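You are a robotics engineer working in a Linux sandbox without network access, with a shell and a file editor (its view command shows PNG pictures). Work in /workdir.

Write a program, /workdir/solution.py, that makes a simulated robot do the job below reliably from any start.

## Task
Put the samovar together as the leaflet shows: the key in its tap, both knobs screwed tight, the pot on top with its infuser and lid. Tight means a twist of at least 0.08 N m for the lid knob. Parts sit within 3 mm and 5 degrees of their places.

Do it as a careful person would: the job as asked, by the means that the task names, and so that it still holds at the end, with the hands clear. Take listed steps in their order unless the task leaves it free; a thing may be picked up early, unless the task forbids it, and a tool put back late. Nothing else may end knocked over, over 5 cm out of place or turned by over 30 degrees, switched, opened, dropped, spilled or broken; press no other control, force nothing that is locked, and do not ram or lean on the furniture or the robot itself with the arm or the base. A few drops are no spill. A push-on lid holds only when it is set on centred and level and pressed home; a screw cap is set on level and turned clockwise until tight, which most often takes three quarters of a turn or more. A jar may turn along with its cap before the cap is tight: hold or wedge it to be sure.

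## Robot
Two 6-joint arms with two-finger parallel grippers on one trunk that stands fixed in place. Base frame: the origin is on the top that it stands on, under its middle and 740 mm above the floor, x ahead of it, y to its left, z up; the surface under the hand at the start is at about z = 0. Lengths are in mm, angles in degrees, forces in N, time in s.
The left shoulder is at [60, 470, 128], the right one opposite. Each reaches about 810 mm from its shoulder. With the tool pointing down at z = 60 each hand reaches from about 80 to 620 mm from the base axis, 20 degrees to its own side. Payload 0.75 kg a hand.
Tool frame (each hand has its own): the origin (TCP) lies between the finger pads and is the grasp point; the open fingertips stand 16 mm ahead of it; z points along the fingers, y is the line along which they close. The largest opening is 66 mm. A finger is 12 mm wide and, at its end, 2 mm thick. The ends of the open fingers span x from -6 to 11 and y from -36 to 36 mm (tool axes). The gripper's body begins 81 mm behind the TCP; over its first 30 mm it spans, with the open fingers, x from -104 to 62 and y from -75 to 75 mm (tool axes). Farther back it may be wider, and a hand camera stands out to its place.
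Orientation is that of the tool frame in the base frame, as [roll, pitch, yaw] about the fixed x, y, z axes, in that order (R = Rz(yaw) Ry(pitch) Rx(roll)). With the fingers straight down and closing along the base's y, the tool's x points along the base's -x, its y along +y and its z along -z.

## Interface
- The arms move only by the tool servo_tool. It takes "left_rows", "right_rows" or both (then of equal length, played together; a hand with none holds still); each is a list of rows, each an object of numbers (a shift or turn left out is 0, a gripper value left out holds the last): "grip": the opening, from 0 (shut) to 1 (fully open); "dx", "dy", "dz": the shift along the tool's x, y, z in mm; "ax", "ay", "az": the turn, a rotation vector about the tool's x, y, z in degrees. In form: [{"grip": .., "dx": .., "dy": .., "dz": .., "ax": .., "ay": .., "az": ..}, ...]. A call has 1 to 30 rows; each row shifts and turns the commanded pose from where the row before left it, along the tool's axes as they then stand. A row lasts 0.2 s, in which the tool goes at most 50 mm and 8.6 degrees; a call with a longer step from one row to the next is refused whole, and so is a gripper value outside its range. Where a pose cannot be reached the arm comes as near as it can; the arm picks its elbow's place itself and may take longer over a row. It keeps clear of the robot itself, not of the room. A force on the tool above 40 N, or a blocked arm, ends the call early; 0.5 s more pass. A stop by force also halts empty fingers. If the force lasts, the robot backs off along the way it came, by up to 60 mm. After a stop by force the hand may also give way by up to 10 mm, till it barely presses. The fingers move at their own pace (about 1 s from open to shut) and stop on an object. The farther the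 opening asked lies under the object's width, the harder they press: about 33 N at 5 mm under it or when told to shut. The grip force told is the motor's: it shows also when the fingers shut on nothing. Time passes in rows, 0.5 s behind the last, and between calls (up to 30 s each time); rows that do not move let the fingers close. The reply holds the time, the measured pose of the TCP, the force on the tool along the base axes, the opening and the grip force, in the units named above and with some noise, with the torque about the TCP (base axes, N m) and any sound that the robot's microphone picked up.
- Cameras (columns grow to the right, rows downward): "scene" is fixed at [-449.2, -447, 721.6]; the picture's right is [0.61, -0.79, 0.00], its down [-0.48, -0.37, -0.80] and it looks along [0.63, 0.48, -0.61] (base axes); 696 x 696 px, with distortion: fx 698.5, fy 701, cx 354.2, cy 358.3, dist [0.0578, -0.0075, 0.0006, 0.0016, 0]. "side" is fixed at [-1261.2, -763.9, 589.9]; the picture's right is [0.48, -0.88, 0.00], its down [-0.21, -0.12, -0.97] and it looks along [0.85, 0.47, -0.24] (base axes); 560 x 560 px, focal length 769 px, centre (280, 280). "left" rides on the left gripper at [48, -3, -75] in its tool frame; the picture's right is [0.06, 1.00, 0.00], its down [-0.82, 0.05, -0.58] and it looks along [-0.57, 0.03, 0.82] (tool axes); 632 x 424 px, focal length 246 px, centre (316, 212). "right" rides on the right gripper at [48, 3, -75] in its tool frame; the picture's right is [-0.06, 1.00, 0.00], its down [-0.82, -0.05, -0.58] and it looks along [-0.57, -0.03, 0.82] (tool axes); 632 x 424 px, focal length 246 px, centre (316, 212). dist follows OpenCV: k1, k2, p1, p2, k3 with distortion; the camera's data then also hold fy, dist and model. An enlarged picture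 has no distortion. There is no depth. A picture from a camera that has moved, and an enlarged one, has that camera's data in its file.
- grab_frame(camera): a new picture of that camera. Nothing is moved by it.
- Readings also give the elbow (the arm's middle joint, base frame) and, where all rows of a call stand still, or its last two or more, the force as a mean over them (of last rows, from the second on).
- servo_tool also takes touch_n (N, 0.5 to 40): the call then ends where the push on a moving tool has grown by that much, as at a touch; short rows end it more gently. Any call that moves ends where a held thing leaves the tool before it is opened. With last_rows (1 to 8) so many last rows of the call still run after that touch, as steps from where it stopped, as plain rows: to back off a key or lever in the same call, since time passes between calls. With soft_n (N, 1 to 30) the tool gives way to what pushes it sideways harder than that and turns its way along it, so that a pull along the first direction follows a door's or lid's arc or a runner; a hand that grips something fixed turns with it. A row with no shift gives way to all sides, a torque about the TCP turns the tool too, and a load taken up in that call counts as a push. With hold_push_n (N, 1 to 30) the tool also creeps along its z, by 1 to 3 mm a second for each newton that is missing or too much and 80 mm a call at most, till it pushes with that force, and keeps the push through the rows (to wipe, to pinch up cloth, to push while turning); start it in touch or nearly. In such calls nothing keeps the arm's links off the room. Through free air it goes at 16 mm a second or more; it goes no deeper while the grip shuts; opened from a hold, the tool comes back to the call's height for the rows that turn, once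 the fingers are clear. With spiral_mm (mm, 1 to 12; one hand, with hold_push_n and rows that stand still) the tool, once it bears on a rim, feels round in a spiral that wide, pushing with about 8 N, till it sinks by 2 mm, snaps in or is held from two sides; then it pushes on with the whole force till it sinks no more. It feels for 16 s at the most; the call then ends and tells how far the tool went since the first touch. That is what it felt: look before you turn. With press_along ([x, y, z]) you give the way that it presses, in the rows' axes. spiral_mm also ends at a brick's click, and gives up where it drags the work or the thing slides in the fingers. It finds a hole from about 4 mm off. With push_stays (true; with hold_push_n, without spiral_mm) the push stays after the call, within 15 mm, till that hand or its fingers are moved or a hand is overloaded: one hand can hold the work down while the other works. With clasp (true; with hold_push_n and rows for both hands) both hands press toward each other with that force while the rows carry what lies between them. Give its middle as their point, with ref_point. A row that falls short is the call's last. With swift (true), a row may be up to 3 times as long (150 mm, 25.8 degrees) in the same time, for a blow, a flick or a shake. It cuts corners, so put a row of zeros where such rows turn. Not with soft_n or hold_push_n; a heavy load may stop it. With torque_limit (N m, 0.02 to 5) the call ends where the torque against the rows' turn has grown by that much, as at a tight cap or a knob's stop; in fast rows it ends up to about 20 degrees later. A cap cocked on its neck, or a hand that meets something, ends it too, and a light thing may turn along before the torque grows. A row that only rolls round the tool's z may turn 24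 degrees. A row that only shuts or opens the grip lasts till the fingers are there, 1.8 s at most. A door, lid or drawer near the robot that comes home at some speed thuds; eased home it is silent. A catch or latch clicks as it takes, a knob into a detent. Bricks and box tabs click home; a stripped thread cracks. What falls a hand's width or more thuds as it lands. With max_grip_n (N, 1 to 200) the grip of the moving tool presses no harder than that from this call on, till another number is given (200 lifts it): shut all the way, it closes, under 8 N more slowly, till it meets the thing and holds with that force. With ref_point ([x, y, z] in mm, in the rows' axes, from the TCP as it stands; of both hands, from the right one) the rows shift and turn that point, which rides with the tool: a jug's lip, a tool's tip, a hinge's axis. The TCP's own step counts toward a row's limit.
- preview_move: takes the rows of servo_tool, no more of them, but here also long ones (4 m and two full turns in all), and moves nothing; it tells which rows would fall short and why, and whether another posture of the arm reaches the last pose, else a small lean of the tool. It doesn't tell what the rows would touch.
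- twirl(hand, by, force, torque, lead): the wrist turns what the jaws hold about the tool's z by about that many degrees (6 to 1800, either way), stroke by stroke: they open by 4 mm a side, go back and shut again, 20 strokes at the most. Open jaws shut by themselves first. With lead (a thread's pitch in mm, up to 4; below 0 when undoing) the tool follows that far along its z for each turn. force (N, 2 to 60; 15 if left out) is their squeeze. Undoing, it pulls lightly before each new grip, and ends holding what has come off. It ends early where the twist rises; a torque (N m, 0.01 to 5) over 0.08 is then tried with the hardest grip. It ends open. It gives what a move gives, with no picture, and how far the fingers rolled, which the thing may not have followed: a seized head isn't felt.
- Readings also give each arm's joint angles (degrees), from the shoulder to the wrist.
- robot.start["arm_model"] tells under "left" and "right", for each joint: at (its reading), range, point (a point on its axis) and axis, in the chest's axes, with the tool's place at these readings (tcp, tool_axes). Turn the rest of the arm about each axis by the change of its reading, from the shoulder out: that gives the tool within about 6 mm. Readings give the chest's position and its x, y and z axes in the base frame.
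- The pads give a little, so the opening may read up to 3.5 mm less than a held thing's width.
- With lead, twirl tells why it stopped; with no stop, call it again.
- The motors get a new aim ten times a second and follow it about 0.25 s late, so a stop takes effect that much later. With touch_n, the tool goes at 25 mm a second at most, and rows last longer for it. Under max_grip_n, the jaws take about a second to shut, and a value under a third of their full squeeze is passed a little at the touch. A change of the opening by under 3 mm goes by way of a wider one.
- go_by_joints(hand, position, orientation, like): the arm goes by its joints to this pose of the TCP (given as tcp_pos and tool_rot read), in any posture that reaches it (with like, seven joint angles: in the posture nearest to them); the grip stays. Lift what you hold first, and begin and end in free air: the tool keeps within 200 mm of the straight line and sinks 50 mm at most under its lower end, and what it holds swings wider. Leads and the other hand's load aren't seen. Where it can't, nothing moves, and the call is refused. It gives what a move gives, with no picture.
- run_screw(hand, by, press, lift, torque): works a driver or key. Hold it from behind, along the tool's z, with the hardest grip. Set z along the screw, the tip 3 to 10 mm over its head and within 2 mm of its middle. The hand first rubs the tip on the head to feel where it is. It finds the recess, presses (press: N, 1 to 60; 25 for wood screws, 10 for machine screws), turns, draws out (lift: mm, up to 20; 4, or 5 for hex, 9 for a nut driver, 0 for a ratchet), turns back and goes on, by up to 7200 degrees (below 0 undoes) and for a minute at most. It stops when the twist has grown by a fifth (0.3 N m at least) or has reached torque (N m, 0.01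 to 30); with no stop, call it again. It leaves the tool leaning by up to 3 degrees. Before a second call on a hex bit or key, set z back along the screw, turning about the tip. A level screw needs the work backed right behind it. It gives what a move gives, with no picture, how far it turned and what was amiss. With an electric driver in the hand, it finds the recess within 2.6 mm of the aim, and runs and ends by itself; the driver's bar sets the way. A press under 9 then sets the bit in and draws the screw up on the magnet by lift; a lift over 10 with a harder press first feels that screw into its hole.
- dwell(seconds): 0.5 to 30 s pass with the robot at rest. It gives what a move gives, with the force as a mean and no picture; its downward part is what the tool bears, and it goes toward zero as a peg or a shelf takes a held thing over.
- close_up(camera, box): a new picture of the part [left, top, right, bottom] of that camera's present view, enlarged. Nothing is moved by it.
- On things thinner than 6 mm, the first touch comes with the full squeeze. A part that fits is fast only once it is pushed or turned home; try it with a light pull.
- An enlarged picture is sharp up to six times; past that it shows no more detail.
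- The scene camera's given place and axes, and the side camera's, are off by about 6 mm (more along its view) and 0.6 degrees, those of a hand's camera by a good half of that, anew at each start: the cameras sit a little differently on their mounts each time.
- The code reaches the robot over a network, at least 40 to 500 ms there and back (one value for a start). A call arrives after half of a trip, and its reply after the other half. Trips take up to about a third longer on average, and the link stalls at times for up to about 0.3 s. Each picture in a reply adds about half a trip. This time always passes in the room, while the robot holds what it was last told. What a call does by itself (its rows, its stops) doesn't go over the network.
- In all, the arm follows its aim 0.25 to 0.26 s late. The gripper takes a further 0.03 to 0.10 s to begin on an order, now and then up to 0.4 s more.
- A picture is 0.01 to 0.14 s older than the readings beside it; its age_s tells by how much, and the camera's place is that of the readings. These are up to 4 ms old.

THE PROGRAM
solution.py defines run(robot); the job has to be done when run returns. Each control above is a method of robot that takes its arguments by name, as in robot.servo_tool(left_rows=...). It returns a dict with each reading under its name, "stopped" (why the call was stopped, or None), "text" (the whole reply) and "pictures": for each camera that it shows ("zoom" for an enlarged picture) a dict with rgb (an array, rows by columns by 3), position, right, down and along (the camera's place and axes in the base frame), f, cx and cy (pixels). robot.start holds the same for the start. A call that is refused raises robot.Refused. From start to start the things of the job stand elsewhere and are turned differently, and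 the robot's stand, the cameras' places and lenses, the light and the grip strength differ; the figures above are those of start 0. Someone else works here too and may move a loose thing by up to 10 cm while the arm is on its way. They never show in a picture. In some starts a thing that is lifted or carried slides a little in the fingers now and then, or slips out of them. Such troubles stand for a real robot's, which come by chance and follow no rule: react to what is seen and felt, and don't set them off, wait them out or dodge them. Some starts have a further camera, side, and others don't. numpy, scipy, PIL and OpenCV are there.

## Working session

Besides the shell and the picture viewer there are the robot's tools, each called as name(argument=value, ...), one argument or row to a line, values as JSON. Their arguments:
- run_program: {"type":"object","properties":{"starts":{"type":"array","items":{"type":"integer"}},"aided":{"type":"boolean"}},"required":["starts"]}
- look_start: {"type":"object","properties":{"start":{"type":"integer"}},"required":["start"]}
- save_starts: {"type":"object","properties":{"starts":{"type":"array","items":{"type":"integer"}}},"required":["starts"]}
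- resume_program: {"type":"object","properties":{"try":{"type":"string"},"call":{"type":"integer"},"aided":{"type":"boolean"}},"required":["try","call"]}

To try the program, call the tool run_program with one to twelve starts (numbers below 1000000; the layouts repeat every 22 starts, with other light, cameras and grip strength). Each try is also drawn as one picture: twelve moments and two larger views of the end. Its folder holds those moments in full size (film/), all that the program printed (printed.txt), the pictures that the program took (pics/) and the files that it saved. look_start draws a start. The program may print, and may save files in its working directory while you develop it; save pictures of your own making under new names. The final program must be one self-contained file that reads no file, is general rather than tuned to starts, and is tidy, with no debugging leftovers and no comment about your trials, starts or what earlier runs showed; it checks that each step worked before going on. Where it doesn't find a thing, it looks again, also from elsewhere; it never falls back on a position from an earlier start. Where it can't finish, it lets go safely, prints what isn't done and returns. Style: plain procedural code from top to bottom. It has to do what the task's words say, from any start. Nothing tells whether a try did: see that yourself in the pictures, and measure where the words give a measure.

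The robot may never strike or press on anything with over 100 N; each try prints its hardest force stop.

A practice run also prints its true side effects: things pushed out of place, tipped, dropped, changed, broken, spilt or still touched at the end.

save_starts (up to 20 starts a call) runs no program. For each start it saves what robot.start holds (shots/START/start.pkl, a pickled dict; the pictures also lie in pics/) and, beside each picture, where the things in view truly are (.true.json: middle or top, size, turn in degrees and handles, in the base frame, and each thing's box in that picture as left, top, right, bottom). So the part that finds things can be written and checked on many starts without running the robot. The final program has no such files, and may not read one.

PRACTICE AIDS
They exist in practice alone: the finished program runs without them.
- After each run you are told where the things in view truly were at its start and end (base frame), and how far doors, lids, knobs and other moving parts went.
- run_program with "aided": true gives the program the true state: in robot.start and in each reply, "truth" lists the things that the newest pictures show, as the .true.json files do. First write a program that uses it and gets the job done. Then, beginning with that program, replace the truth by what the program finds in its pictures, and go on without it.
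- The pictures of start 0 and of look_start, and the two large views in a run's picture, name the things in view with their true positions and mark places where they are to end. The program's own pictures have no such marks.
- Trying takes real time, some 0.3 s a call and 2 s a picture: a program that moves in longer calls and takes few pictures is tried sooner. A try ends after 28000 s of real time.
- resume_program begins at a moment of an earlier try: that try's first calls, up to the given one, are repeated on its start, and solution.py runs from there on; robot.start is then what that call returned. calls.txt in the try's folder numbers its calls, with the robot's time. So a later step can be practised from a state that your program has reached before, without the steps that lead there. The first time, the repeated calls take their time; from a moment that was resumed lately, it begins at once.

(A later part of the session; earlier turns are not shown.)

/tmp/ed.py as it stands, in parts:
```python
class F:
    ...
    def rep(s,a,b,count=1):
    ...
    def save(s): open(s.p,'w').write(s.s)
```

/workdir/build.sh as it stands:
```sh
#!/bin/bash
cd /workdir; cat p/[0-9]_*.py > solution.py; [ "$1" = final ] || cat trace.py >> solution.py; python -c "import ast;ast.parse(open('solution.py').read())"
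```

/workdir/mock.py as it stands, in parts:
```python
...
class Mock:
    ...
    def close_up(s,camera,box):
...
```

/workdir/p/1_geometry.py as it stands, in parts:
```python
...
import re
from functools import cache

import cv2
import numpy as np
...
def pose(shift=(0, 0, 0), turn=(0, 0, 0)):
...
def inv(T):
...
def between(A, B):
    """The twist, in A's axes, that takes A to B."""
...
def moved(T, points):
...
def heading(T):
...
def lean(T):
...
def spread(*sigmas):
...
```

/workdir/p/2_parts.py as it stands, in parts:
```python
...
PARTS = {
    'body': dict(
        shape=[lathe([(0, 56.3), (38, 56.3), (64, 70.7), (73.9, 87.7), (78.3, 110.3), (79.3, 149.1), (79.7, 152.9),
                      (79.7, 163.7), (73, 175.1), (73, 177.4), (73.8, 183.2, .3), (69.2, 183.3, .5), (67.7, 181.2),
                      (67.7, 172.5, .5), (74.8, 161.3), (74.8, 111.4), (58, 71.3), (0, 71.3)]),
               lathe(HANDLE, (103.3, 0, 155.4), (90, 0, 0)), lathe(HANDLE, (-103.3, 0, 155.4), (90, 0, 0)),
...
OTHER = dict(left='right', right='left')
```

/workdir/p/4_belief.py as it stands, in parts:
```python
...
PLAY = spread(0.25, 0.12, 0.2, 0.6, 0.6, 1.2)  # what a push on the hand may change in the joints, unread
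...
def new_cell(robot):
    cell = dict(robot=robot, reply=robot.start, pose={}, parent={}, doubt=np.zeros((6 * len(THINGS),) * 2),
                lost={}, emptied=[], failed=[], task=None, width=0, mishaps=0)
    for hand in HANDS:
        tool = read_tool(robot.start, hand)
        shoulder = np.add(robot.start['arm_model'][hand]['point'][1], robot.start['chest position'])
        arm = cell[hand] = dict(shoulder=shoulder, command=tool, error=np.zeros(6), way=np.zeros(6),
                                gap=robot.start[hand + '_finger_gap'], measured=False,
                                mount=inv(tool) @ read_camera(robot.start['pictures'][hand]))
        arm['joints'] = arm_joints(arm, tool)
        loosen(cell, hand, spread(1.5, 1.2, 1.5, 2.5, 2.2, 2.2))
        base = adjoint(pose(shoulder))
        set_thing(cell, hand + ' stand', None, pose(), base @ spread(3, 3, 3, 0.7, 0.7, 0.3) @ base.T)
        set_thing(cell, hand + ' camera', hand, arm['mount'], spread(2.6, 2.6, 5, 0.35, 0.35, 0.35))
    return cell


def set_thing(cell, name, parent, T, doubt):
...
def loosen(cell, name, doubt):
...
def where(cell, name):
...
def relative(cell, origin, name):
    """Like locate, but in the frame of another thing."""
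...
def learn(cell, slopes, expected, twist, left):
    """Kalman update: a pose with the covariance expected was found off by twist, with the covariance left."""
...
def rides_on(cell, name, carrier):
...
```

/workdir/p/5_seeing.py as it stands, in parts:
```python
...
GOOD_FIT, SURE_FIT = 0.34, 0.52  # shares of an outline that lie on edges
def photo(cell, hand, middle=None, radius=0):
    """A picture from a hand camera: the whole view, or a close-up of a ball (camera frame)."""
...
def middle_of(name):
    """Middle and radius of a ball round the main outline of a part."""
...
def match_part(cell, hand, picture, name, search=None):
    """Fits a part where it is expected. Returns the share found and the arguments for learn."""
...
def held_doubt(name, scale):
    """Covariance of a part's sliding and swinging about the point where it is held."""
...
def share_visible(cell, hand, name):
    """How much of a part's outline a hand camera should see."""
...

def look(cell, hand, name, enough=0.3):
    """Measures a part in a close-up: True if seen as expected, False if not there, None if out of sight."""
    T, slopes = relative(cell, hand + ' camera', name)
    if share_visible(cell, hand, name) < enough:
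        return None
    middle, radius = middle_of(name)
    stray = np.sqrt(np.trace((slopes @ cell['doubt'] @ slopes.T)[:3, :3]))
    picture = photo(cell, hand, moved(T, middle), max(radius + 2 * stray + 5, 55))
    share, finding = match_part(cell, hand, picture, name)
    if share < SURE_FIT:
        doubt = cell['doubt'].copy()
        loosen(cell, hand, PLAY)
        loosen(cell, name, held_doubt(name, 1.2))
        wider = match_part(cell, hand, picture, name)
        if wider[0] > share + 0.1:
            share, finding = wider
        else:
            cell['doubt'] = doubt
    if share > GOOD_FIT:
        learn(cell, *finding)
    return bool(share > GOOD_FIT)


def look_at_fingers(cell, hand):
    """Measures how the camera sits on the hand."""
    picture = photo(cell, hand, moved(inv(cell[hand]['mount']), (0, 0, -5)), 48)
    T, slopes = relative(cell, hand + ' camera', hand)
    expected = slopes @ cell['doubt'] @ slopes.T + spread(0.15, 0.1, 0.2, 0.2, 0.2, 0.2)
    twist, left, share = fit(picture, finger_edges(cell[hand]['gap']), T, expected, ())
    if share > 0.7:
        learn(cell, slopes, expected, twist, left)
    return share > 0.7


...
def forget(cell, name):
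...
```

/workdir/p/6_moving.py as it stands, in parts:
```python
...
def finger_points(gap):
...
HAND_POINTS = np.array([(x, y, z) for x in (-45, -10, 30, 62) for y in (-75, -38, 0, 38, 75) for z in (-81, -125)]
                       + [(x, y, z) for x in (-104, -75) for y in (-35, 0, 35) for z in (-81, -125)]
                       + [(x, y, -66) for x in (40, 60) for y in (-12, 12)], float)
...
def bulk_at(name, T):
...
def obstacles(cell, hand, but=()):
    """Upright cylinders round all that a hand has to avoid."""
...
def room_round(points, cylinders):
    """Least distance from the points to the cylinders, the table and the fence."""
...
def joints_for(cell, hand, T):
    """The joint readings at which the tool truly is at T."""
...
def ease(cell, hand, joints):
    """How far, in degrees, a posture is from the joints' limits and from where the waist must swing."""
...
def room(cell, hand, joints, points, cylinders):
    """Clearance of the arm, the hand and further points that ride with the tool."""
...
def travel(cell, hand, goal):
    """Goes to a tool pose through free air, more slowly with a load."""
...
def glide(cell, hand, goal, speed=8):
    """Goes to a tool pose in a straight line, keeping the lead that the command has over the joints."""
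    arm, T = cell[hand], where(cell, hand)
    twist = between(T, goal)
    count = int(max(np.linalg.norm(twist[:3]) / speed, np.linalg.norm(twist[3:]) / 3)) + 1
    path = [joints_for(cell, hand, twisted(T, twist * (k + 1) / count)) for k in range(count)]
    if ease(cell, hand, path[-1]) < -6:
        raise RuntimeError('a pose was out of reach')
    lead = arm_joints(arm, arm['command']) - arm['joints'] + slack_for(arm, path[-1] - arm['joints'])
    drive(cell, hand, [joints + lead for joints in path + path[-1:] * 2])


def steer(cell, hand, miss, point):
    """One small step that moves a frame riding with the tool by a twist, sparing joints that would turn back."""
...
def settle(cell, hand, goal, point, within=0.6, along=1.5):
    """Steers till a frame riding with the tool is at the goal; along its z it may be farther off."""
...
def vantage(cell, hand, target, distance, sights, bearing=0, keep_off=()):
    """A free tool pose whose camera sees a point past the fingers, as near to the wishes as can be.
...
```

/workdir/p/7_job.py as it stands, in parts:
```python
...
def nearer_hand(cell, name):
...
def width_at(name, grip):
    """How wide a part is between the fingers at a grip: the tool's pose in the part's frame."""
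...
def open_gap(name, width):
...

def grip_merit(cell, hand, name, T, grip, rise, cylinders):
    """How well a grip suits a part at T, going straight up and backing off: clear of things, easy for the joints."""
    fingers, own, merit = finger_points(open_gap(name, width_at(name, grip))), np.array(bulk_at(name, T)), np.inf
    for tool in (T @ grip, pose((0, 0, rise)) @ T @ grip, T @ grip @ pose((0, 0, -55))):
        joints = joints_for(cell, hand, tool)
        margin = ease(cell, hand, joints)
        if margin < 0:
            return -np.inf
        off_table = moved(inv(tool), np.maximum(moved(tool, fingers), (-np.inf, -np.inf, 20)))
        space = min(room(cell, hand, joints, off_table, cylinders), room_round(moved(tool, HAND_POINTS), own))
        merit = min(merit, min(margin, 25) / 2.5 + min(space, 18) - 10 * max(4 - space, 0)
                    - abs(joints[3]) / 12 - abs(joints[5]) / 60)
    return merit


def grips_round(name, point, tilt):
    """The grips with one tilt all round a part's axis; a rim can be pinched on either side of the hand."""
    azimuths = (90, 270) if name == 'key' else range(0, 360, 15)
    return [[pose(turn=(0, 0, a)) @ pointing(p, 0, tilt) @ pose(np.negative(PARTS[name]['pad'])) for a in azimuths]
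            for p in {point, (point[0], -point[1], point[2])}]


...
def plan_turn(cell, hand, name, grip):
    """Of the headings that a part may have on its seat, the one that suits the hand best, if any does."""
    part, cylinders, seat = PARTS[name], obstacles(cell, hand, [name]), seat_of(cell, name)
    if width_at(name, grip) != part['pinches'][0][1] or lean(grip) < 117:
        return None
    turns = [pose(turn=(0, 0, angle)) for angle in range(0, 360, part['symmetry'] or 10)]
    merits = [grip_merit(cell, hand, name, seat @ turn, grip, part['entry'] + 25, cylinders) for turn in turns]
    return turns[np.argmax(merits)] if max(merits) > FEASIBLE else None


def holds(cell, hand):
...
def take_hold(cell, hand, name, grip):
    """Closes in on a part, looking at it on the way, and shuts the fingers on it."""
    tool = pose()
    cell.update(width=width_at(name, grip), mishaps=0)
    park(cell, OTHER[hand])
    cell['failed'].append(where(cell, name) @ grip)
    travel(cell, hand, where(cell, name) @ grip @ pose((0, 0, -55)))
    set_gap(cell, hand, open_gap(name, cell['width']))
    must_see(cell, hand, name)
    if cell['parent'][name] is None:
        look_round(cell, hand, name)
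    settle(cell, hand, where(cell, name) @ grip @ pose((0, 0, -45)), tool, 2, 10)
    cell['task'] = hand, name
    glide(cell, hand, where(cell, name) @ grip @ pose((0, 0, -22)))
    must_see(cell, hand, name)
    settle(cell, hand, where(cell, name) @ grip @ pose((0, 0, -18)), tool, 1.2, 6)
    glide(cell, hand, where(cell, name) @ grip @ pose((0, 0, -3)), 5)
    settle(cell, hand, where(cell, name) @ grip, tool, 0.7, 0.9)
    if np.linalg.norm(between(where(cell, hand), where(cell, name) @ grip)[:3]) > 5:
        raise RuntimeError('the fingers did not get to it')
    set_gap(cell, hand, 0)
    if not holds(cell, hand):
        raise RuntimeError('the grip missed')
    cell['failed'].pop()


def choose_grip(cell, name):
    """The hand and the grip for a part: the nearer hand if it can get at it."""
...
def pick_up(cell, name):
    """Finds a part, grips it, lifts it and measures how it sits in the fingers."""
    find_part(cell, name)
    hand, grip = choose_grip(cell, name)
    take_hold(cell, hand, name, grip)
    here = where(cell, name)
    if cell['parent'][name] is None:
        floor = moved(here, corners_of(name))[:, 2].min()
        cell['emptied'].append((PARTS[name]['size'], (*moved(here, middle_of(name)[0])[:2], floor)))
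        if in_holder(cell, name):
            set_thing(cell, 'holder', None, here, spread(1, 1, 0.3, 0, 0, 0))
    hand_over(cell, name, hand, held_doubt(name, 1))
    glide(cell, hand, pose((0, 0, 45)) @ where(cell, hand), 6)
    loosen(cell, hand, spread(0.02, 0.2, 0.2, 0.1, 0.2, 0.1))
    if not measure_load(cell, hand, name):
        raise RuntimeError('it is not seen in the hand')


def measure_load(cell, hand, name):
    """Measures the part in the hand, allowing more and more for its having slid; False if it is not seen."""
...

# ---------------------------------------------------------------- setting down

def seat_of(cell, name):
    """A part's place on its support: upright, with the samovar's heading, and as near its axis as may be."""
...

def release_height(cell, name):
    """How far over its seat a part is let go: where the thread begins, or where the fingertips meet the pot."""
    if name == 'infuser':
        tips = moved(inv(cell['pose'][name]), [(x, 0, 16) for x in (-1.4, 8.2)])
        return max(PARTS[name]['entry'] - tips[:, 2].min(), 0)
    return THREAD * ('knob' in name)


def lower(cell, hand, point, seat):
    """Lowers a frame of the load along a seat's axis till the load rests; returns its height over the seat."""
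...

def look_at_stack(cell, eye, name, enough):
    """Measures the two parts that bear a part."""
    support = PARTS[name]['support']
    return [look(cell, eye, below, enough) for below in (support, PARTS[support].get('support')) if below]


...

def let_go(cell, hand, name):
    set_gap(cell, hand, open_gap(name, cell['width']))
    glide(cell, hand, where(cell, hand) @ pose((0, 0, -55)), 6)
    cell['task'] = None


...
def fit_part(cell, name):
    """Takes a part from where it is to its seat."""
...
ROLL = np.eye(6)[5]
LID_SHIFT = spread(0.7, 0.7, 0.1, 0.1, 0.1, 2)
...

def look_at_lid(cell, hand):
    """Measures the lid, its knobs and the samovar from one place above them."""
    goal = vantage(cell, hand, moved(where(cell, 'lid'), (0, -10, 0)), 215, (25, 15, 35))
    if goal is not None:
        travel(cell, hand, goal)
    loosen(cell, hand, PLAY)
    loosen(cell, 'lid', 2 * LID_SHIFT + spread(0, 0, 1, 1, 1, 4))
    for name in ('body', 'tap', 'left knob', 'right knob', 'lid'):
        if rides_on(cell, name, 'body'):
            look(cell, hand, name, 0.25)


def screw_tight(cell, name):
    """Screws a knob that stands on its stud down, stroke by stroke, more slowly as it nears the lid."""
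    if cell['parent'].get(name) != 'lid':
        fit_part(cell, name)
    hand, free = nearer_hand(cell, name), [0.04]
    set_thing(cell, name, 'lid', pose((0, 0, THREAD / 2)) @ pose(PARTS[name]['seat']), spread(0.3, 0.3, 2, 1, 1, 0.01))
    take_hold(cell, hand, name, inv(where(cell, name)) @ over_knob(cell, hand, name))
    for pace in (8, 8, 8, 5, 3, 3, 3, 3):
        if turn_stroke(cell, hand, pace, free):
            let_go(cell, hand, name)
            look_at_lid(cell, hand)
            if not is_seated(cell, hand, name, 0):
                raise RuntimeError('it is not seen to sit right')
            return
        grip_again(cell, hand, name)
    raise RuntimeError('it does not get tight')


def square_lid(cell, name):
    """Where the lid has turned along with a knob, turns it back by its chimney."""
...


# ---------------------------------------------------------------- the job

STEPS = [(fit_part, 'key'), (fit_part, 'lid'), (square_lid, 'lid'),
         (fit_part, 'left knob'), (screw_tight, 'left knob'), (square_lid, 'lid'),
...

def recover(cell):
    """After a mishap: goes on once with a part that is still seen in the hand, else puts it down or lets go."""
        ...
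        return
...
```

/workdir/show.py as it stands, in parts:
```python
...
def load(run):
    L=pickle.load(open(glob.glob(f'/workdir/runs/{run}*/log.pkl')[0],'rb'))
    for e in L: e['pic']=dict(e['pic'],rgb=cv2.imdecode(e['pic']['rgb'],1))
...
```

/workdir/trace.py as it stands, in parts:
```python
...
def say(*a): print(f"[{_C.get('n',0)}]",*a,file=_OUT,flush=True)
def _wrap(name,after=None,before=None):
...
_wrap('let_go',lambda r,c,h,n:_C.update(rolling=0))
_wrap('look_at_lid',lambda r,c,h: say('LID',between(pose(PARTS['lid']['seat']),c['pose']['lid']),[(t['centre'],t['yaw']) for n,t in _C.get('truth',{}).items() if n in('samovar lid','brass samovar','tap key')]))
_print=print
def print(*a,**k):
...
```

```bash
cd /workdir && sed -i "s#/workdir/runs/{run}\*/log.pkl#/workdir/runs/{run}/log.pkl#" show.py && (python t29.py 026_start13 026_start3 026_start4 026_start6 026_start12 026_start16 > /tmp/a1.txt 2>&1 & python t29.py 026_start17 026_start18 026_start20 026_start21 026_start1 026_start10 > /tmp/a2.txt 2>&1; wait); cat /tmp/a1.txt /tmp/a2.txt | cut -c1-330
```

```text
026_start13 39 key 0.54 -> 0.59 -15 [ 0.4  1.9 -1.7 -1.5  2.  -0.2]
026_start13 100 right knob 0.45 -> 0.62 -30 [ -0.2   0.1  -1.3 -32.2  -0.5   0.2]
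026_start13 102 right knob 0.42 -> 0.69 -30 [  0.3   0.2  -3.2 -34.2  -2.2  -0.8]
026_start13 109 right knob 0.42 -> 0.64 -30 [  0.3   0.3  -3.7 -33.3  -2.2  -0.7]
026_start13 116 right knob 0.46 -> 0.63 -30 [  0.5   0.3  -3.8 -33.2  -2.8  -0.8]
026_start13 123 right knob 0.39 -> 0.62 -30 [  0.4   0.3  -3.8 -32.5  -3.   -1.2]
026_start13 {'key': '0.54 0.52 0.51', 'lid': '0.54 0.49 0.49', 'left knob': '0.68 0.68 0.67', 'right knob': '0.45 0.42 0.42 0.46 0.39'}
026_start3 57 lid 0.37 -> 0.58 0 [-0.2 -0.1 -2.5 -0.8  2.1 -1.5]
026_start3 {'key': '0.62 0.61 0.56', 'lid': '0.62 0.37 0.57', 'left knob': '0.77 0.77 0.79', 'right knob': '0.77 0.74 0.75', 'crown': '0.58 0.56 0.58', 'pot': '0.61 0.53 0.56', 'infuser': '0.66 0.68 0.67', 'pot lid': '0.67 0.63 0.67'}
026_start4 {'key': '0.61 0.61 0.59', 'lid': '0.63 0.59 0.58', 'left knob': '0.80 0.76 0.77', 'right knob': '0.85 0.84 0.82', 'crown': '0.50 0.45 0.48', 'pot': '0.57 0.52 0.48', 'infuser': '0.65 0.60 0.61', 'pot lid': '0.66 0.58 0.58'}
026_start6 123 right knob 0.57 -> 0.77 -30 [ -0.5   1.7  -0.2 -11.9  -4.2   0.1]
026_start6 124 right knob 0.58 -> 0.81 -30 [ -0.2   0.8  -1.5 -12.1  -3.8   0.2]
026_start6 {'key': '0.54 0.54 0.54', 'lid': '0.62 0.63 0.61', 'left knob': '0.75 0.76 0.77', 'right knob': '0.57 0.58 0.78', 'crown': '0.53 0.46 0.45', 'pot': '0.65 0.57 0.60', 'infuser': '0.61 0.62 0.64', 'pot lid': '0.69 0.64 0.67'}
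026_start12 {'key': '0.60 0.60 0.57', 'lid': '0.61 0.60 0.59', 'left knob': '0.81 0.75 0.75', 'right knob': '0.86 0.72 0.73', 'crown': '0.57 0.54 0.51', 'pot': '0.58 0.49 0.50', 'infuser': '0.65 0.62 0.62', 'pot lid': '0.64 0.70 0.67'}
026_start16 44 key 0.53 -> 0.61 -15 [ 0.1 -1.2  3.7  1.9  0.1  0.2]
026_start16 59 lid 0.35 -> 0.55 0 [ 0.1  0.  -4.7  0.   0.1  0.2]
026_start16 {'key': '0.58 0.55 0.53', 'lid': '0.57 0.35 0.53', 'left knob': '0.72 0.69 0.71', 'right knob': '0.76 0.75 0.75', 'crown': '0.57 0.57 0.56'}
026_start17 {'key': '0.57 0.53 0.51', 'lid': '0.56 0.50 0.52', 'left knob': '0.61 0.66 0.67', 'right knob': '0.67 0.70 0.71', 'crown': '0.56 0.55 0.58', 'pot': '0.63 0.56 0.54', 'infuser': '0.59 0.67 0.66', 'pot lid': '0.72 0.69 0.70'}
026_start18 41 key 0.51 -> 0.55 0 [ 0.3 -1.7 -2.9  1.5  1.2 -0.2]
026_start18 106 right knob 0.63 -> 0.69 15 [ 0.3 -0.2  0.3 -1.3 -0.4 -0.1]
026_start18 {'key': '0.51 0.56 0.51', 'lid': '0.53 0.51 0.51', 'left knob': '0.62 0.63 0.64', 'right knob': '0.72 0.66 0.63', 'crown': '0.48 0.48 0.49', 'pot': '0.60 0.56 0.53', 'infuser': '0.58 0.63 0.61', 'pot lid': '0.69 0.63 0.59'}
026_start20 {'key': '0.51 0.59 0.54', 'lid': '0.54 0.52 0.52', 'left knob': '0.79 0.80 0.71', 'right knob': '0.77 0.66 0.67', 'crown': '0.53 0.52 0.55 0.56', 'pot': '0.59 0.59 0.56', 'infuser': '0.66 0.65 0.62', 'pot lid': '0.67 0.62 0.66'}
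026_start21 {'key': '0.62 0.57 0.58', 'lid': '0.60 0.61 0.59', 'left knob': '0.72 0.79 0.81', 'right knob': '0.89 0.81 0.81'}
026_start1 {'key': '0.56 0.57 0.61', 'lid': '0.65 0.60 0.59', 'left knob': '0.80 0.81 0.83', 'right knob': '0.88 0.83 0.83', 'crown': '0.53 0.50 0.50', 'pot': '0.59 0.57 0.58', 'infuser': '0.67 0.68 0.63', 'pot lid': '0.66 0.65 0.66'}
026_start10 {'key': '0.62 0.61 0.59', 'lid': '0.59 0.55 0.56', 'left knob': '0.64 0.70 0.70', 'right knob': '0.85 0.75 0.73', 'crown': '0.56 0.55 0.56', 'pot': '0.59 0.58 0.57', 'infuser': '0.62 0.64 0.63 0.66 0.64 0.69 0.62 0.70 0.67 0.64 0.65', 'pot lid': '0.78 0.69 0.68'}
```

```bash
cd /workdir && cp -r p p_026 && cat > /tmp/e2.py <<'EOF'
from ed import F
F('p/5_seeing.py').between('def look(cell, hand, name, enough=0.3):','def look_at_fingers','''def close_up(cell, hand, name):
    """A picture of a part, with room for the doubt about its place."""
    T, slopes = relative(cell, hand + ' camera', name)
    middle, radius = middle_of(name)
    stray = np.sqrt(np.trace((slopes @ cell['doubt'] @ slopes.T)[:3, :3]))
    return photo(cell, hand, moved(T, middle), max(radius + 2 * stray + 5, 55))


def look(cell, hand, name, enough=0.3):
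    """Measures a part in a close-up: True if seen as expected, False if not there, None if out of sight."""
    visible = share_visible(cell, hand, name)
    if visible < enough:
        return None
    picture = close_up(cell, hand, name)
    share, finding = match_part(cell, hand, picture, name)
    if share < SURE_FIT and (visible > 0.4 or share < GOOD_FIT):
        doubt = cell['doubt'].copy()
        loosen(cell, hand, PLAY)
        loosen(cell, name, held_doubt(name, 1.2) if name != 'body' else spread(1.2, 1.2, 0, 0, 0, 2))
        wider = match_part(cell, hand, picture, name)
        if wider[0] > share + 0.1:
            share, finding = wider
        else:
            cell['doubt'] = doubt
    if share > GOOD_FIT:
        learn(cell, *finding)
    return bool(share > GOOD_FIT)


def measure_load(cell, hand, name):
    """Measures the part in the hand; if it fits worse than before, it may have slid or swung. False if not seen."""
    loosen(cell, name, held_doubt(name, 0.3))
    picture, pad = close_up(cell, hand, name), np.array(PARTS[name]['pad'])
    T, doubt, trials = cell['pose'][name], cell['doubt'], []
    for swing, slide in ((0, 0), (0, 1.5), (0, 4), (-15, 3), (15, 3), (-30, 3), (30, 3), (-48, 3), (48, 3)):
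        cell['pose'][name], cell['doubt'] = pose(pad, (0, swing, 0)) @ pose(-pad) @ T, doubt.copy()
        loosen(cell, name, held_doubt(name, slide))
        share, finding = match_part(cell, hand, picture, name)
        merit = share - 0.07 * (slide > 0) - 0.005 * slide - 0.0005 * abs(swing)
        trials.append((merit, share, finding, cell['pose'][name], cell['doubt']))
        if trials[0][1] > cell['share'] - 0.05:
            break
    _, share, finding, cell['pose'][name], cell['doubt'] = max(trials, key=lambda trial: trial[0])
    if share > GOOD_FIT:
        learn(cell, *finding)
        cell['share'] = share
    return bool(share > GOOD_FIT)


''').save()
F('p/4_belief.py').rep("task=None, width=0, mishaps=0)","task=None, width=0, share=1, mishaps=0)").save()
F('p/6_moving.py').rep('''    """Goes to a tool pose in a straight line, keeping the lead that the command has over the joints."""''','''    """Goes straight toward a tool pose as far as the arm reaches, keeping the command's lead over the joints."""''').rep('''    if ease(cell, hand, path[-1]) < -6:
        raise RuntimeError('a pose was out of reach')
''','''    least = min(ease(cell, hand, arm['joints']) - 1, -3)
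    path = list(takewhile(lambda joints: ease(cell, hand, joints) > least, path)) or [arm['joints']]
''').save()
F('p/1_geometry.py').rep("from functools import cache\n","from functools import cache\nfrom itertools import takewhile\n").save()
f=F('p/7_job.py')
f.between('def grip_merit(','def grips_round','''def grip_merit(cell, hand, name, T, grip, rise, cylinders):
    """How well a grip suits a part at T, going straight up and backing off: clear of things, easy for the joints."""
    fingers, own = finger_points(open_gap(name, width_at(name, grip))), np.array(bulk_at(name, T))
    margin, space, awkward = 25, 18, 0
    for tool in (T @ grip, pose((0, 0, rise)) @ T @ grip, T @ grip @ pose((0, 0, -55))):
        joints = joints_for(cell, hand, tool)
        margin = min(margin, ease(cell, hand, joints))
        if margin < 0:
            return -np.inf
        off_table = moved(inv(tool), np.maximum(moved(tool, fingers), (-np.inf, -np.inf, 20)))
        space = min(space, room(cell, hand, joints, off_table, cylinders), room_round(moved(tool, HAND_POINTS), own))
        awkward = max(awkward, abs(joints[3]) / 12 + abs(joints[5]) / 60)
    return margin / 2.5 + space - 10 * max(4 - space, 0) - awkward


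''')
f.rep('''    part, cylinders, seat = PARTS[name], obstacles(cell, hand, [name]), seat_of(cell, name)
    if width_at''','''    part, cylinders = PARTS[name], obstacles(cell, hand, [name])
    seat = pose((0, 0, release_height(name, grip))) @ seat_of(cell, name)
    if width_at''')
f.rep("cell.update(width=width_at(name, grip), mishaps=0)","cell.update(width=width_at(name, grip), share=0.8, mishaps=0)")
f.between('''    if not measure_load(cell, hand, name):
        raise RuntimeError('it is not seen in the hand')


def measure_load''','# ---------------------------------------------------------------- setting down','''    must_hold(cell, hand, name)


def must_hold(cell, hand, name):
    if not holds(cell, hand) or not measure_load(cell, hand, name):
        raise RuntimeError('it is not seen in the hand')


''')
f.rep('''def release_height(cell, name):''','''def release_height(name, grip):''').rep("tips = moved(inv(cell['pose'][name]), [","tips = moved(grip, [")
f.between('def look_at_stack(','def let_go(','''def measure_over_seat(cell, hand, name):
    """Measures a held part and what bears it from both hands; returns how far that shifted the one on the other."""
    support = PARTS[name]['support']
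    before, seen = relative(cell, support, name)[0], []
    must_hold(cell, hand, name)
    for eye, enough in ((OTHER[hand], 0.4), (hand, 0.3)):
        if 'support' in PARTS[support] and 'knob' not in name:
            seen.append(look(cell, eye, PARTS[support]['support'], 0.4))
        seen.append(look(cell, eye, support, enough))
    if False in seen and True not in seen:
        forget(cell, 'body')
        raise RuntimeError('the samovar is no longer where it was')
    look(cell, OTHER[hand], name, 0.45)
    return np.hypot(*between(before, relative(cell, support, name)[0])[:2])


def is_on_stud(cell, hand, name):
    """Whether a knob that has come to rest in the hand is seen on its stud, not beside it."""
    loosen(cell, hand, PLAY / 8)
    measure_over_seat(cell, hand, name)
    return np.hypot(*between(seat_of(cell, name), where(cell, name))[:2]) < 3 and lean(where(cell, name)) < 8


def bring_home(cell, hand, name, turn):
    """Carries the held part over its seat and lowers it till it rests there."""
    entry = PARTS[name]['entry']

    def seat(up):
        return pose((0, 0, up)) @ seat_of(cell, name) @ turn

    travel(cell, hand, seat(entry + 25) @ inv(cell['pose'][name]))
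    for _ in range(3):
        measure_over_seat(cell, hand, name)
        settle(cell, hand, seat(entry + 18), cell['pose'][name], 2, 8)
        glide(cell, hand, seat(entry + 7) @ inv(cell['pose'][name]), 4)
        for _ in range(3):
            surprise = measure_over_seat(cell, hand, name)
            settle(cell, hand, seat(entry + 5), cell['pose'][name], 0.6, 2.5)
            if surprise < 1.5:
                break
        height = lower(cell, hand, cell['pose'][name], seat(release_height(name, inv(cell['pose'][name]))))
        loosen(cell, 'body', spread(0.5, 0.5, 0, 0, 0, 0.2))
        if height < (5 if name == 'infuser' else 2.5) and ('knob' not in name or is_on_stud(cell, hand, name)):
            return
        glide(cell, hand, seat(entry + 20) @ inv(cell['pose'][name]), 4)
        loosen(cell, hand, PLAY / 4)
    raise RuntimeError('it did not go into its place')


''')
f.between('def look_at_lid(','def screw_tight','''def look_over(cell, hand, name):
    """Measures the lid or the pot, which may have turned, and the rest of the samovar from one place above."""
    goal = vantage(cell, hand, moved(where(cell, name), (0, -10, 0)), 215, (25, 15, 35))
    if goal is not None:
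        travel(cell, hand, goal)
    loosen(cell, hand, PLAY)
    loosen(cell, name, 2 * LID_SHIFT + spread(0, 0, 1, 1, 1, 4))
    for other in ('body', 'tap', 'left knob', 'right knob', 'lid', 'pot'):
        if rides_on(cell, other, 'body'):
            look(cell, hand, other, 0.25)


''')
f.rep("            look_at_lid(cell, hand)\n            if not is_seated","            look_over(cell, hand, 'lid')\n            if not is_seated")
f.between('def square_lid(','# ---------------------------------------------------------------- the job','''def turned(cell, name):
    return abs(between(seat_of(cell, name), where(cell, name))[5])


def square(cell, name):
    """Where the work on the lid or the pot has turned it, turns it back to the samovar's heading."""
    support = PARTS[name]['support']
    for _ in range(3):
        if cell['parent'].get(name) != support or lean(cell['pose'][name]) > 3:
            fit_part(cell, name)
            look_over(cell, nearer_hand(cell, name), name)
        if turned(cell, name) < 2.5:
            return
        hand, grip = choose_grip(cell, name)
        take_hold(cell, hand, name, grip)
        point = inv(where(cell, hand)) @ where(cell, name)
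        for _ in range(4):
            steer(cell, hand, between(where(cell, hand) @ point, seat_of(cell, name)) * (0.7, 0.7, 0, 0, 0, 0.8), point)
        set_thing(cell, name, support, inv(where(cell, support)) @ seat_of(cell, name), LID_SHIFT)
        let_go(cell, hand, name)
        look_over(cell, hand, name)
    if turned(cell, name) > 4:
        raise RuntimeError('it stays turned')


''')
f.between('STEPS = [','def recover','''STEPS = [(fit_part, 'key'), (fit_part, 'lid'), (square, 'lid'),
         (fit_part, 'left knob'), (screw_tight, 'left knob'), (square, 'lid'),
         (fit_part, 'right knob'), (screw_tight, 'right knob'), (square, 'lid'),
         (fit_part, 'crown'), (fit_part, 'pot'), (fit_part, 'infuser'), (square, 'pot'), (fit_part, 'pot lid')]


''')
f.save()
F('trace.py').rep("_wrap('look_at_lid',lambda r,c,h: say('LID',between(pose(PARTS['lid']['seat']),c['pose']['lid']),","_wrap('is_on_stud',lambda r,c,h,n: say('STUD',r,between(seat_of(c,n),where(c,n))[:3],round(lean(where(c,n)),1)))\n_wrap('measure_over_seat',lambda r,c,h,n: say('surprise',round(r,1)))\n_wrap('look_over',lambda r,c,h,m: say('LID',m,between(seat_of(c,m),where(c,m)),").rep("in('samovar lid','brass samovar','tap key')","in('samovar lid','brass samovar','flowered samovar pot')").save()
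EOF
cat ed.py; PYTHONPATH=. python /tmp/e2.py && ./build.sh && (python t24.py > /tmp/t24.txt 2>&1 & python mock.py 16 2>&1 | tail -5 | cut -c1-200; wait; cat /tmp/t24.txt)
```

```text
class F:
    def __init__(s,p): s.p=p; s.s=open(p).read()
    def rep(s,a,b,count=1):
        assert a in s.s, a
        s.s=s.s.replace(a,b) if count==0 else s.s.replace(a,b,count); return s
    def between(s,a,b,new):
        i=s.s.index(a); j=s.s.index(b,i); s.s=s.s[:i]+new+s.s[j:]; return s
    def save(s): open(s.p,'w').write(s.s)
The samovar is put together.
calls 370 pics 174 sim 799 cpu 48 [] []
0 kke 0:27/26 | lli 10:28/28 | lkn -15:24/22 | rkn 20:22/23 | ccr 20:24/14 | ppo 30:24/27 | iin 40:23/16 | pli 35:22/20
1 kke 0:27/26 | lli 10:27/26 | lkn -20:25/22 | rkn 25:22/23 | ccr 15:25/15 | ppo 25:25/25 | iin 35:23/16 | pli 30:23/20
2 kke 0:27/26 | lli 10:27/28 | lkn -20:26/22 | rkn 15:22/24 | ccr 20:24/14 | ppo 30:23/25 | iin 40:23/16 | pli 35:22/20
3 kke 0:27/26 | lli 10:27/27 | lkn -20:26/22 | rkn 20:22/24 | ccr 20:24/14 | ppo 30:23/27 | iin 35:23/15 | pli 35:22/21
4 kke 0:27/26 | lli 10:26/28 | lkn -40:25/20 | rkn 15:21/23 | ccr 20:24/14 | ppo 30:24/26 | iin 40:23/16 | pli 35:22/20
5 kke 0:27/26 | lli 10:27/27 | lkn -15:25/22 | rkn 20:22/23 | ccr 15:25/15 | ppo 25:26/25 | iin 35:23/16 | pli 30:21/20
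6 kke 0:27/26 | lli 15:26/27 | lkn -40:22/21 | rkn 20:19/19 | ccr 15:25/14 | ppo 25:25/24 | iin 35:23/16 | pli 35:21/20
7 kke 0:27/26 | lli 10:27/27 | lkn -10:25/23 | rkn 20:22/23 | ccr 15:25/14 | ppo 30:24/25 | iin 35:23/15 | pli 35:22/20
8 kke 0:27/26 | lli 10:28/28 | lkn -10:22/23 | rkn 20:22/23 | ccr 15:25/14 | ppo 25:26/24 | iin 35:23/16 | pli 35:21/20
9 kke 0:27/26 | lli 15:26/28 | lkn -15:25/22 | rkn 25:22/21 | ccr 15:25/15 | ppo 25:25/26 | iin 35:23/16 | pli 30:22/21
10 kke 0:27/26 | lli 15:26/28 | lkn -10:21/23 | rkn 25:22/22 | ccr 15:25/15 | ppo 25:25/26 | iin 35:23/16 | pli 30:23/20
11 kke 0:27/26 | lli 10:28/28 | lkn -20:26/22 | rkn 15:22/24 | ccr 20:24/14 | ppo 30:24/26 | iin 40:23/16 | pli 35:21/20
12 kke 0:27/26 | lli 10:27/28 | lkn -40:26/21 | rkn 20:20/23 | ccr 25:24/14 | ppo 30:24/24 | iin 40:23/16 | pli 40:21/20
13 kke 0:27/26 | lli 5:27/26 | lkn -40:25/21 | rkn 15:22/24 | ccr 25:23/14 | ppo 30:24/24 | iin 40:23/16 | pli 40:21/20
14 kke 0:27/26 | lli 10:27/27 | lkn -15:25/22 | rkn 25:21/23 | ccr 15:25/15 | ppo 25:25/26 | iin 35:23/16 | pli 30:23/20
15 kke 0:27/26 | lli 10:28/27 | lkn -30:26/21 | rkn 25:22/23 | ccr 15:25/15 | ppo 25:25/26 | iin 35:23/16 | pli 30:22/21
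16 kke 0:27/26 | lli 10:27/28 | lkn -40:26/20 | rkn 20:21/23 | ccr 25:24/14 | ppo 30:24/24 | iin 40:23/16 | pli 40:21/20
17 kke 0:27/26 | lli 15:26/27 | lkn -40:26/20 | rkn 25:21/23 | ccr 20:24/14 | ppo 30:24/27 | iin 35:23/15 | pli 35:22/20
18 kke 0:27/26 | lli 10:27/28 | lkn -30:26/21 | rkn 15:22/24 | ccr 20:24/14 | ppo 30:24/25 | iin 40:23/16 | pli 35:22/20
19 kke 0:27/26 | lli 15:26/28 | lkn -15:24/22 | rkn 25:21/22 | ccr 15:25/14 | ppo 25:25/25 | iin 35:23/16 | pli 30:21/20
20 kke 0:27/26 | lli 15:26/27 | lkn -25:26/22 | rkn 25:22/22 | ccr 15:25/14 | ppo 25:26/25 | iin 35:23/16 | pli 30:21/20
21 kke 0:27/26 | lli 10:28/27 | lkn -35:26/21 | rkn 20:22/23 | ccr 15:25/14 | ppo 25:25/24 | iin 35:23/16 | pli 35:21/20
```

```bash
cd /workdir && for s in 3 4 6 12 17 18 20 1 10 16; do python - $s <<'EOF'
import sys,re
L=open(f'/workdir/runs/026_start{sys.argv[1]}/trace.txt').read().split('\n')
out=[];cur=[]
for l in L:
    if re.search(r'\] (ROLL|roll)',l): cur.append(l)
    elif 'LID' in l and cur:
        t=[re.search(r'(-?[\d.]+) (-?[\d.]+) fz (-?\d+)',c).groups() for c in cur]
        big=[c for c in cur if 'ROLL' in c]
        out.append(f"n{len(cur)}/{len(big)} free {sorted(float(re.search(r'(-?[\d.]+) fz',c).group(1)) for c in big)[len(big)//2]:.2f} last "+' '.join(f"{float(a):.0f}:{float(b):.2f}" for a,b,c in t[-7:])); cur=[]
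print(sys.argv[1],' || '.join(out))
EOF
done; grep -h "settle 10" runs/026_start*/trace.txt | cut -c1-100 | head -40
```

```text
3 n20/11 free 0.03 last -41:0.15 -40:0.16 -39:0.17 -38:0.15 -37:0.14 -36:0.21 -35:0.22 || n23/11 free 0.04 last -37:0.17 -36:0.20 -35:0.18 -34:0.15 -33:0.20 -32:0.21 -31:0.20
4 n20/11 free 0.04 last -31:0.16 -30:0.18 -29:0.13 -28:0.15 -27:0.18 -26:0.19 -24:0.18 || n20/11 free 0.04 last -29:0.17 -28:0.17 -27:0.17 -26:0.20 -25:0.16 -24:0.18 -23:0.29
6 n17/11 free 0.04 last -45:-0.04 -45:0.14 -44:0.14 -43:0.17 -42:0.19 -42:0.18 -40:0.22 || n24/11 free 0.05 last -36:0.14 -35:0.16 -34:0.15 -33:0.16 -32:0.18 -31:0.22 -30:0.23
12 n19/11 free 0.05 last -38:0.18 -37:0.16 -36:0.16 -35:0.17 -34:0.19 -33:0.22 -32:0.28 || n19/11 free 0.04 last -35:0.12 -34:0.15 -33:0.16 -32:0.15 -31:0.18 -30:0.21 -29:0.18
17 n24/11 free 0.04 last -36:0.17 -35:0.19 -33:0.15 -33:0.15 -32:0.17 -30:0.23 -30:0.19 || n18/11 free 0.05 last -31:0.04 -30:0.16 -30:0.18 -29:0.18 -28:0.21 -26:0.18 -25:0.22
18 n16/11 free 0.04 last -76:0.05 -41:-0.09 -41:0.09 -41:0.15 -40:0.19 -39:0.21 -38:0.19 || n16/11 free 0.03 last -75:0.02 -31:-0.12 -31:0.07 -30:0.10 -29:0.17 -28:0.19 -27:0.20
20 n23/11 free 0.05 last -17:0.17 -16:0.18 -15:0.19 -14:0.17 -13:0.13 -12:0.25 -12:0.31 || n18/11 free 0.05 last -31:0.17 -30:0.17 -29:0.20 -28:0.15 -27:0.21 -26:0.19 -25:0.18
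1 n22/11 free 0.05 last -39:0.19 -38:0.19 -37:0.18 -36:0.13 -35:0.19 -34:0.19 -33:0.23 || n16/11 free 0.03 last -72:0.02 -29:-0.10 -29:-0.01 -28:0.14 -27:0.18 -26:0.20 -25:0.18
10 n23/11 free 0.04 last -30:0.14 -30:0.15 -29:0.19 -28:0.17 -27:0.15 -26:0.20 -25:0.25 || n18/11 free 0.03 last -36:0.13 -35:0.14 -34:0.17 -33:0.17 -32:0.19 -31:0.18 -30:0.19
16 n18/11 free 0.04 last -45:0.00 -44:0.18 -43:0.18 -42:0.16 -42:0.21 -40:0.20 -39:0.20 || n24/11 free 0.02 last -10:0.18 -9:0.13 -8:0.15 -7:0.14 -6:0.17 -5:0.16 -4:0.27
[172] settle 10 miss [-0.1 -1.1 -1.2  0.2  0.1  0.2]
[460] settle 10 miss [ 0.3 -0.7 -2.9 -0.3  0.5 -0.1]
[493] settle 10 miss [ 0.5 -0.6  1.2 -0.1 -0.3  0.2]
[344] settle 10 miss [ 0.3 -0.4 -0.5  0.1 -0.2 -0.1]
[655] settle 10 miss [ 0.6  0.5 -2.9  0.7  0.2  0. ]
[516] settle 10 miss [-0.7  0.2 -0.9 -0.   0.1 -0.1]
[292] settle 10 miss [-0.2  0.4 -1.9 -0.1 -0.1 -0. ]
[123] settle 10 miss [ 0.7 -0.3 -2.7 -0.3  0.2 -0.1]
[128] settle 10 miss [-0.5  0.1 -3.7 -0.1  0.5 -0.1]
[388] settle 10 miss [ 0.   0.4 -1.5  0.1  0.1  0. ]
[433] settle 10 miss [-0.7  0.4 -0.5 -0.2 -0.2 -0.1]
[483] settle 10 miss [ 0.6  0.8 -1.7 -0.1  0.3 -0.1]
[578] settle 10 miss [-0.2 -0.7 -0.6  0.2 -0.1  0. ]
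[198] settle 10 miss [-0.3 -0.2  1.8 -0.1 -0.3  0.1]
[351] settle 10 miss [ 0.3  0.2 -1.7  0.   0.3 -0. ]
[653] settle 10 miss [-0.5 -0.  -0.8  0.1  0.2  0. ]
[339] settle 10 miss [-0.2  1.  -2.5 -0.2  0.2  0.1]
[400] settle 10 miss [ 0.1  0.  -0.9  0.1 -0.1 -0.1]
```

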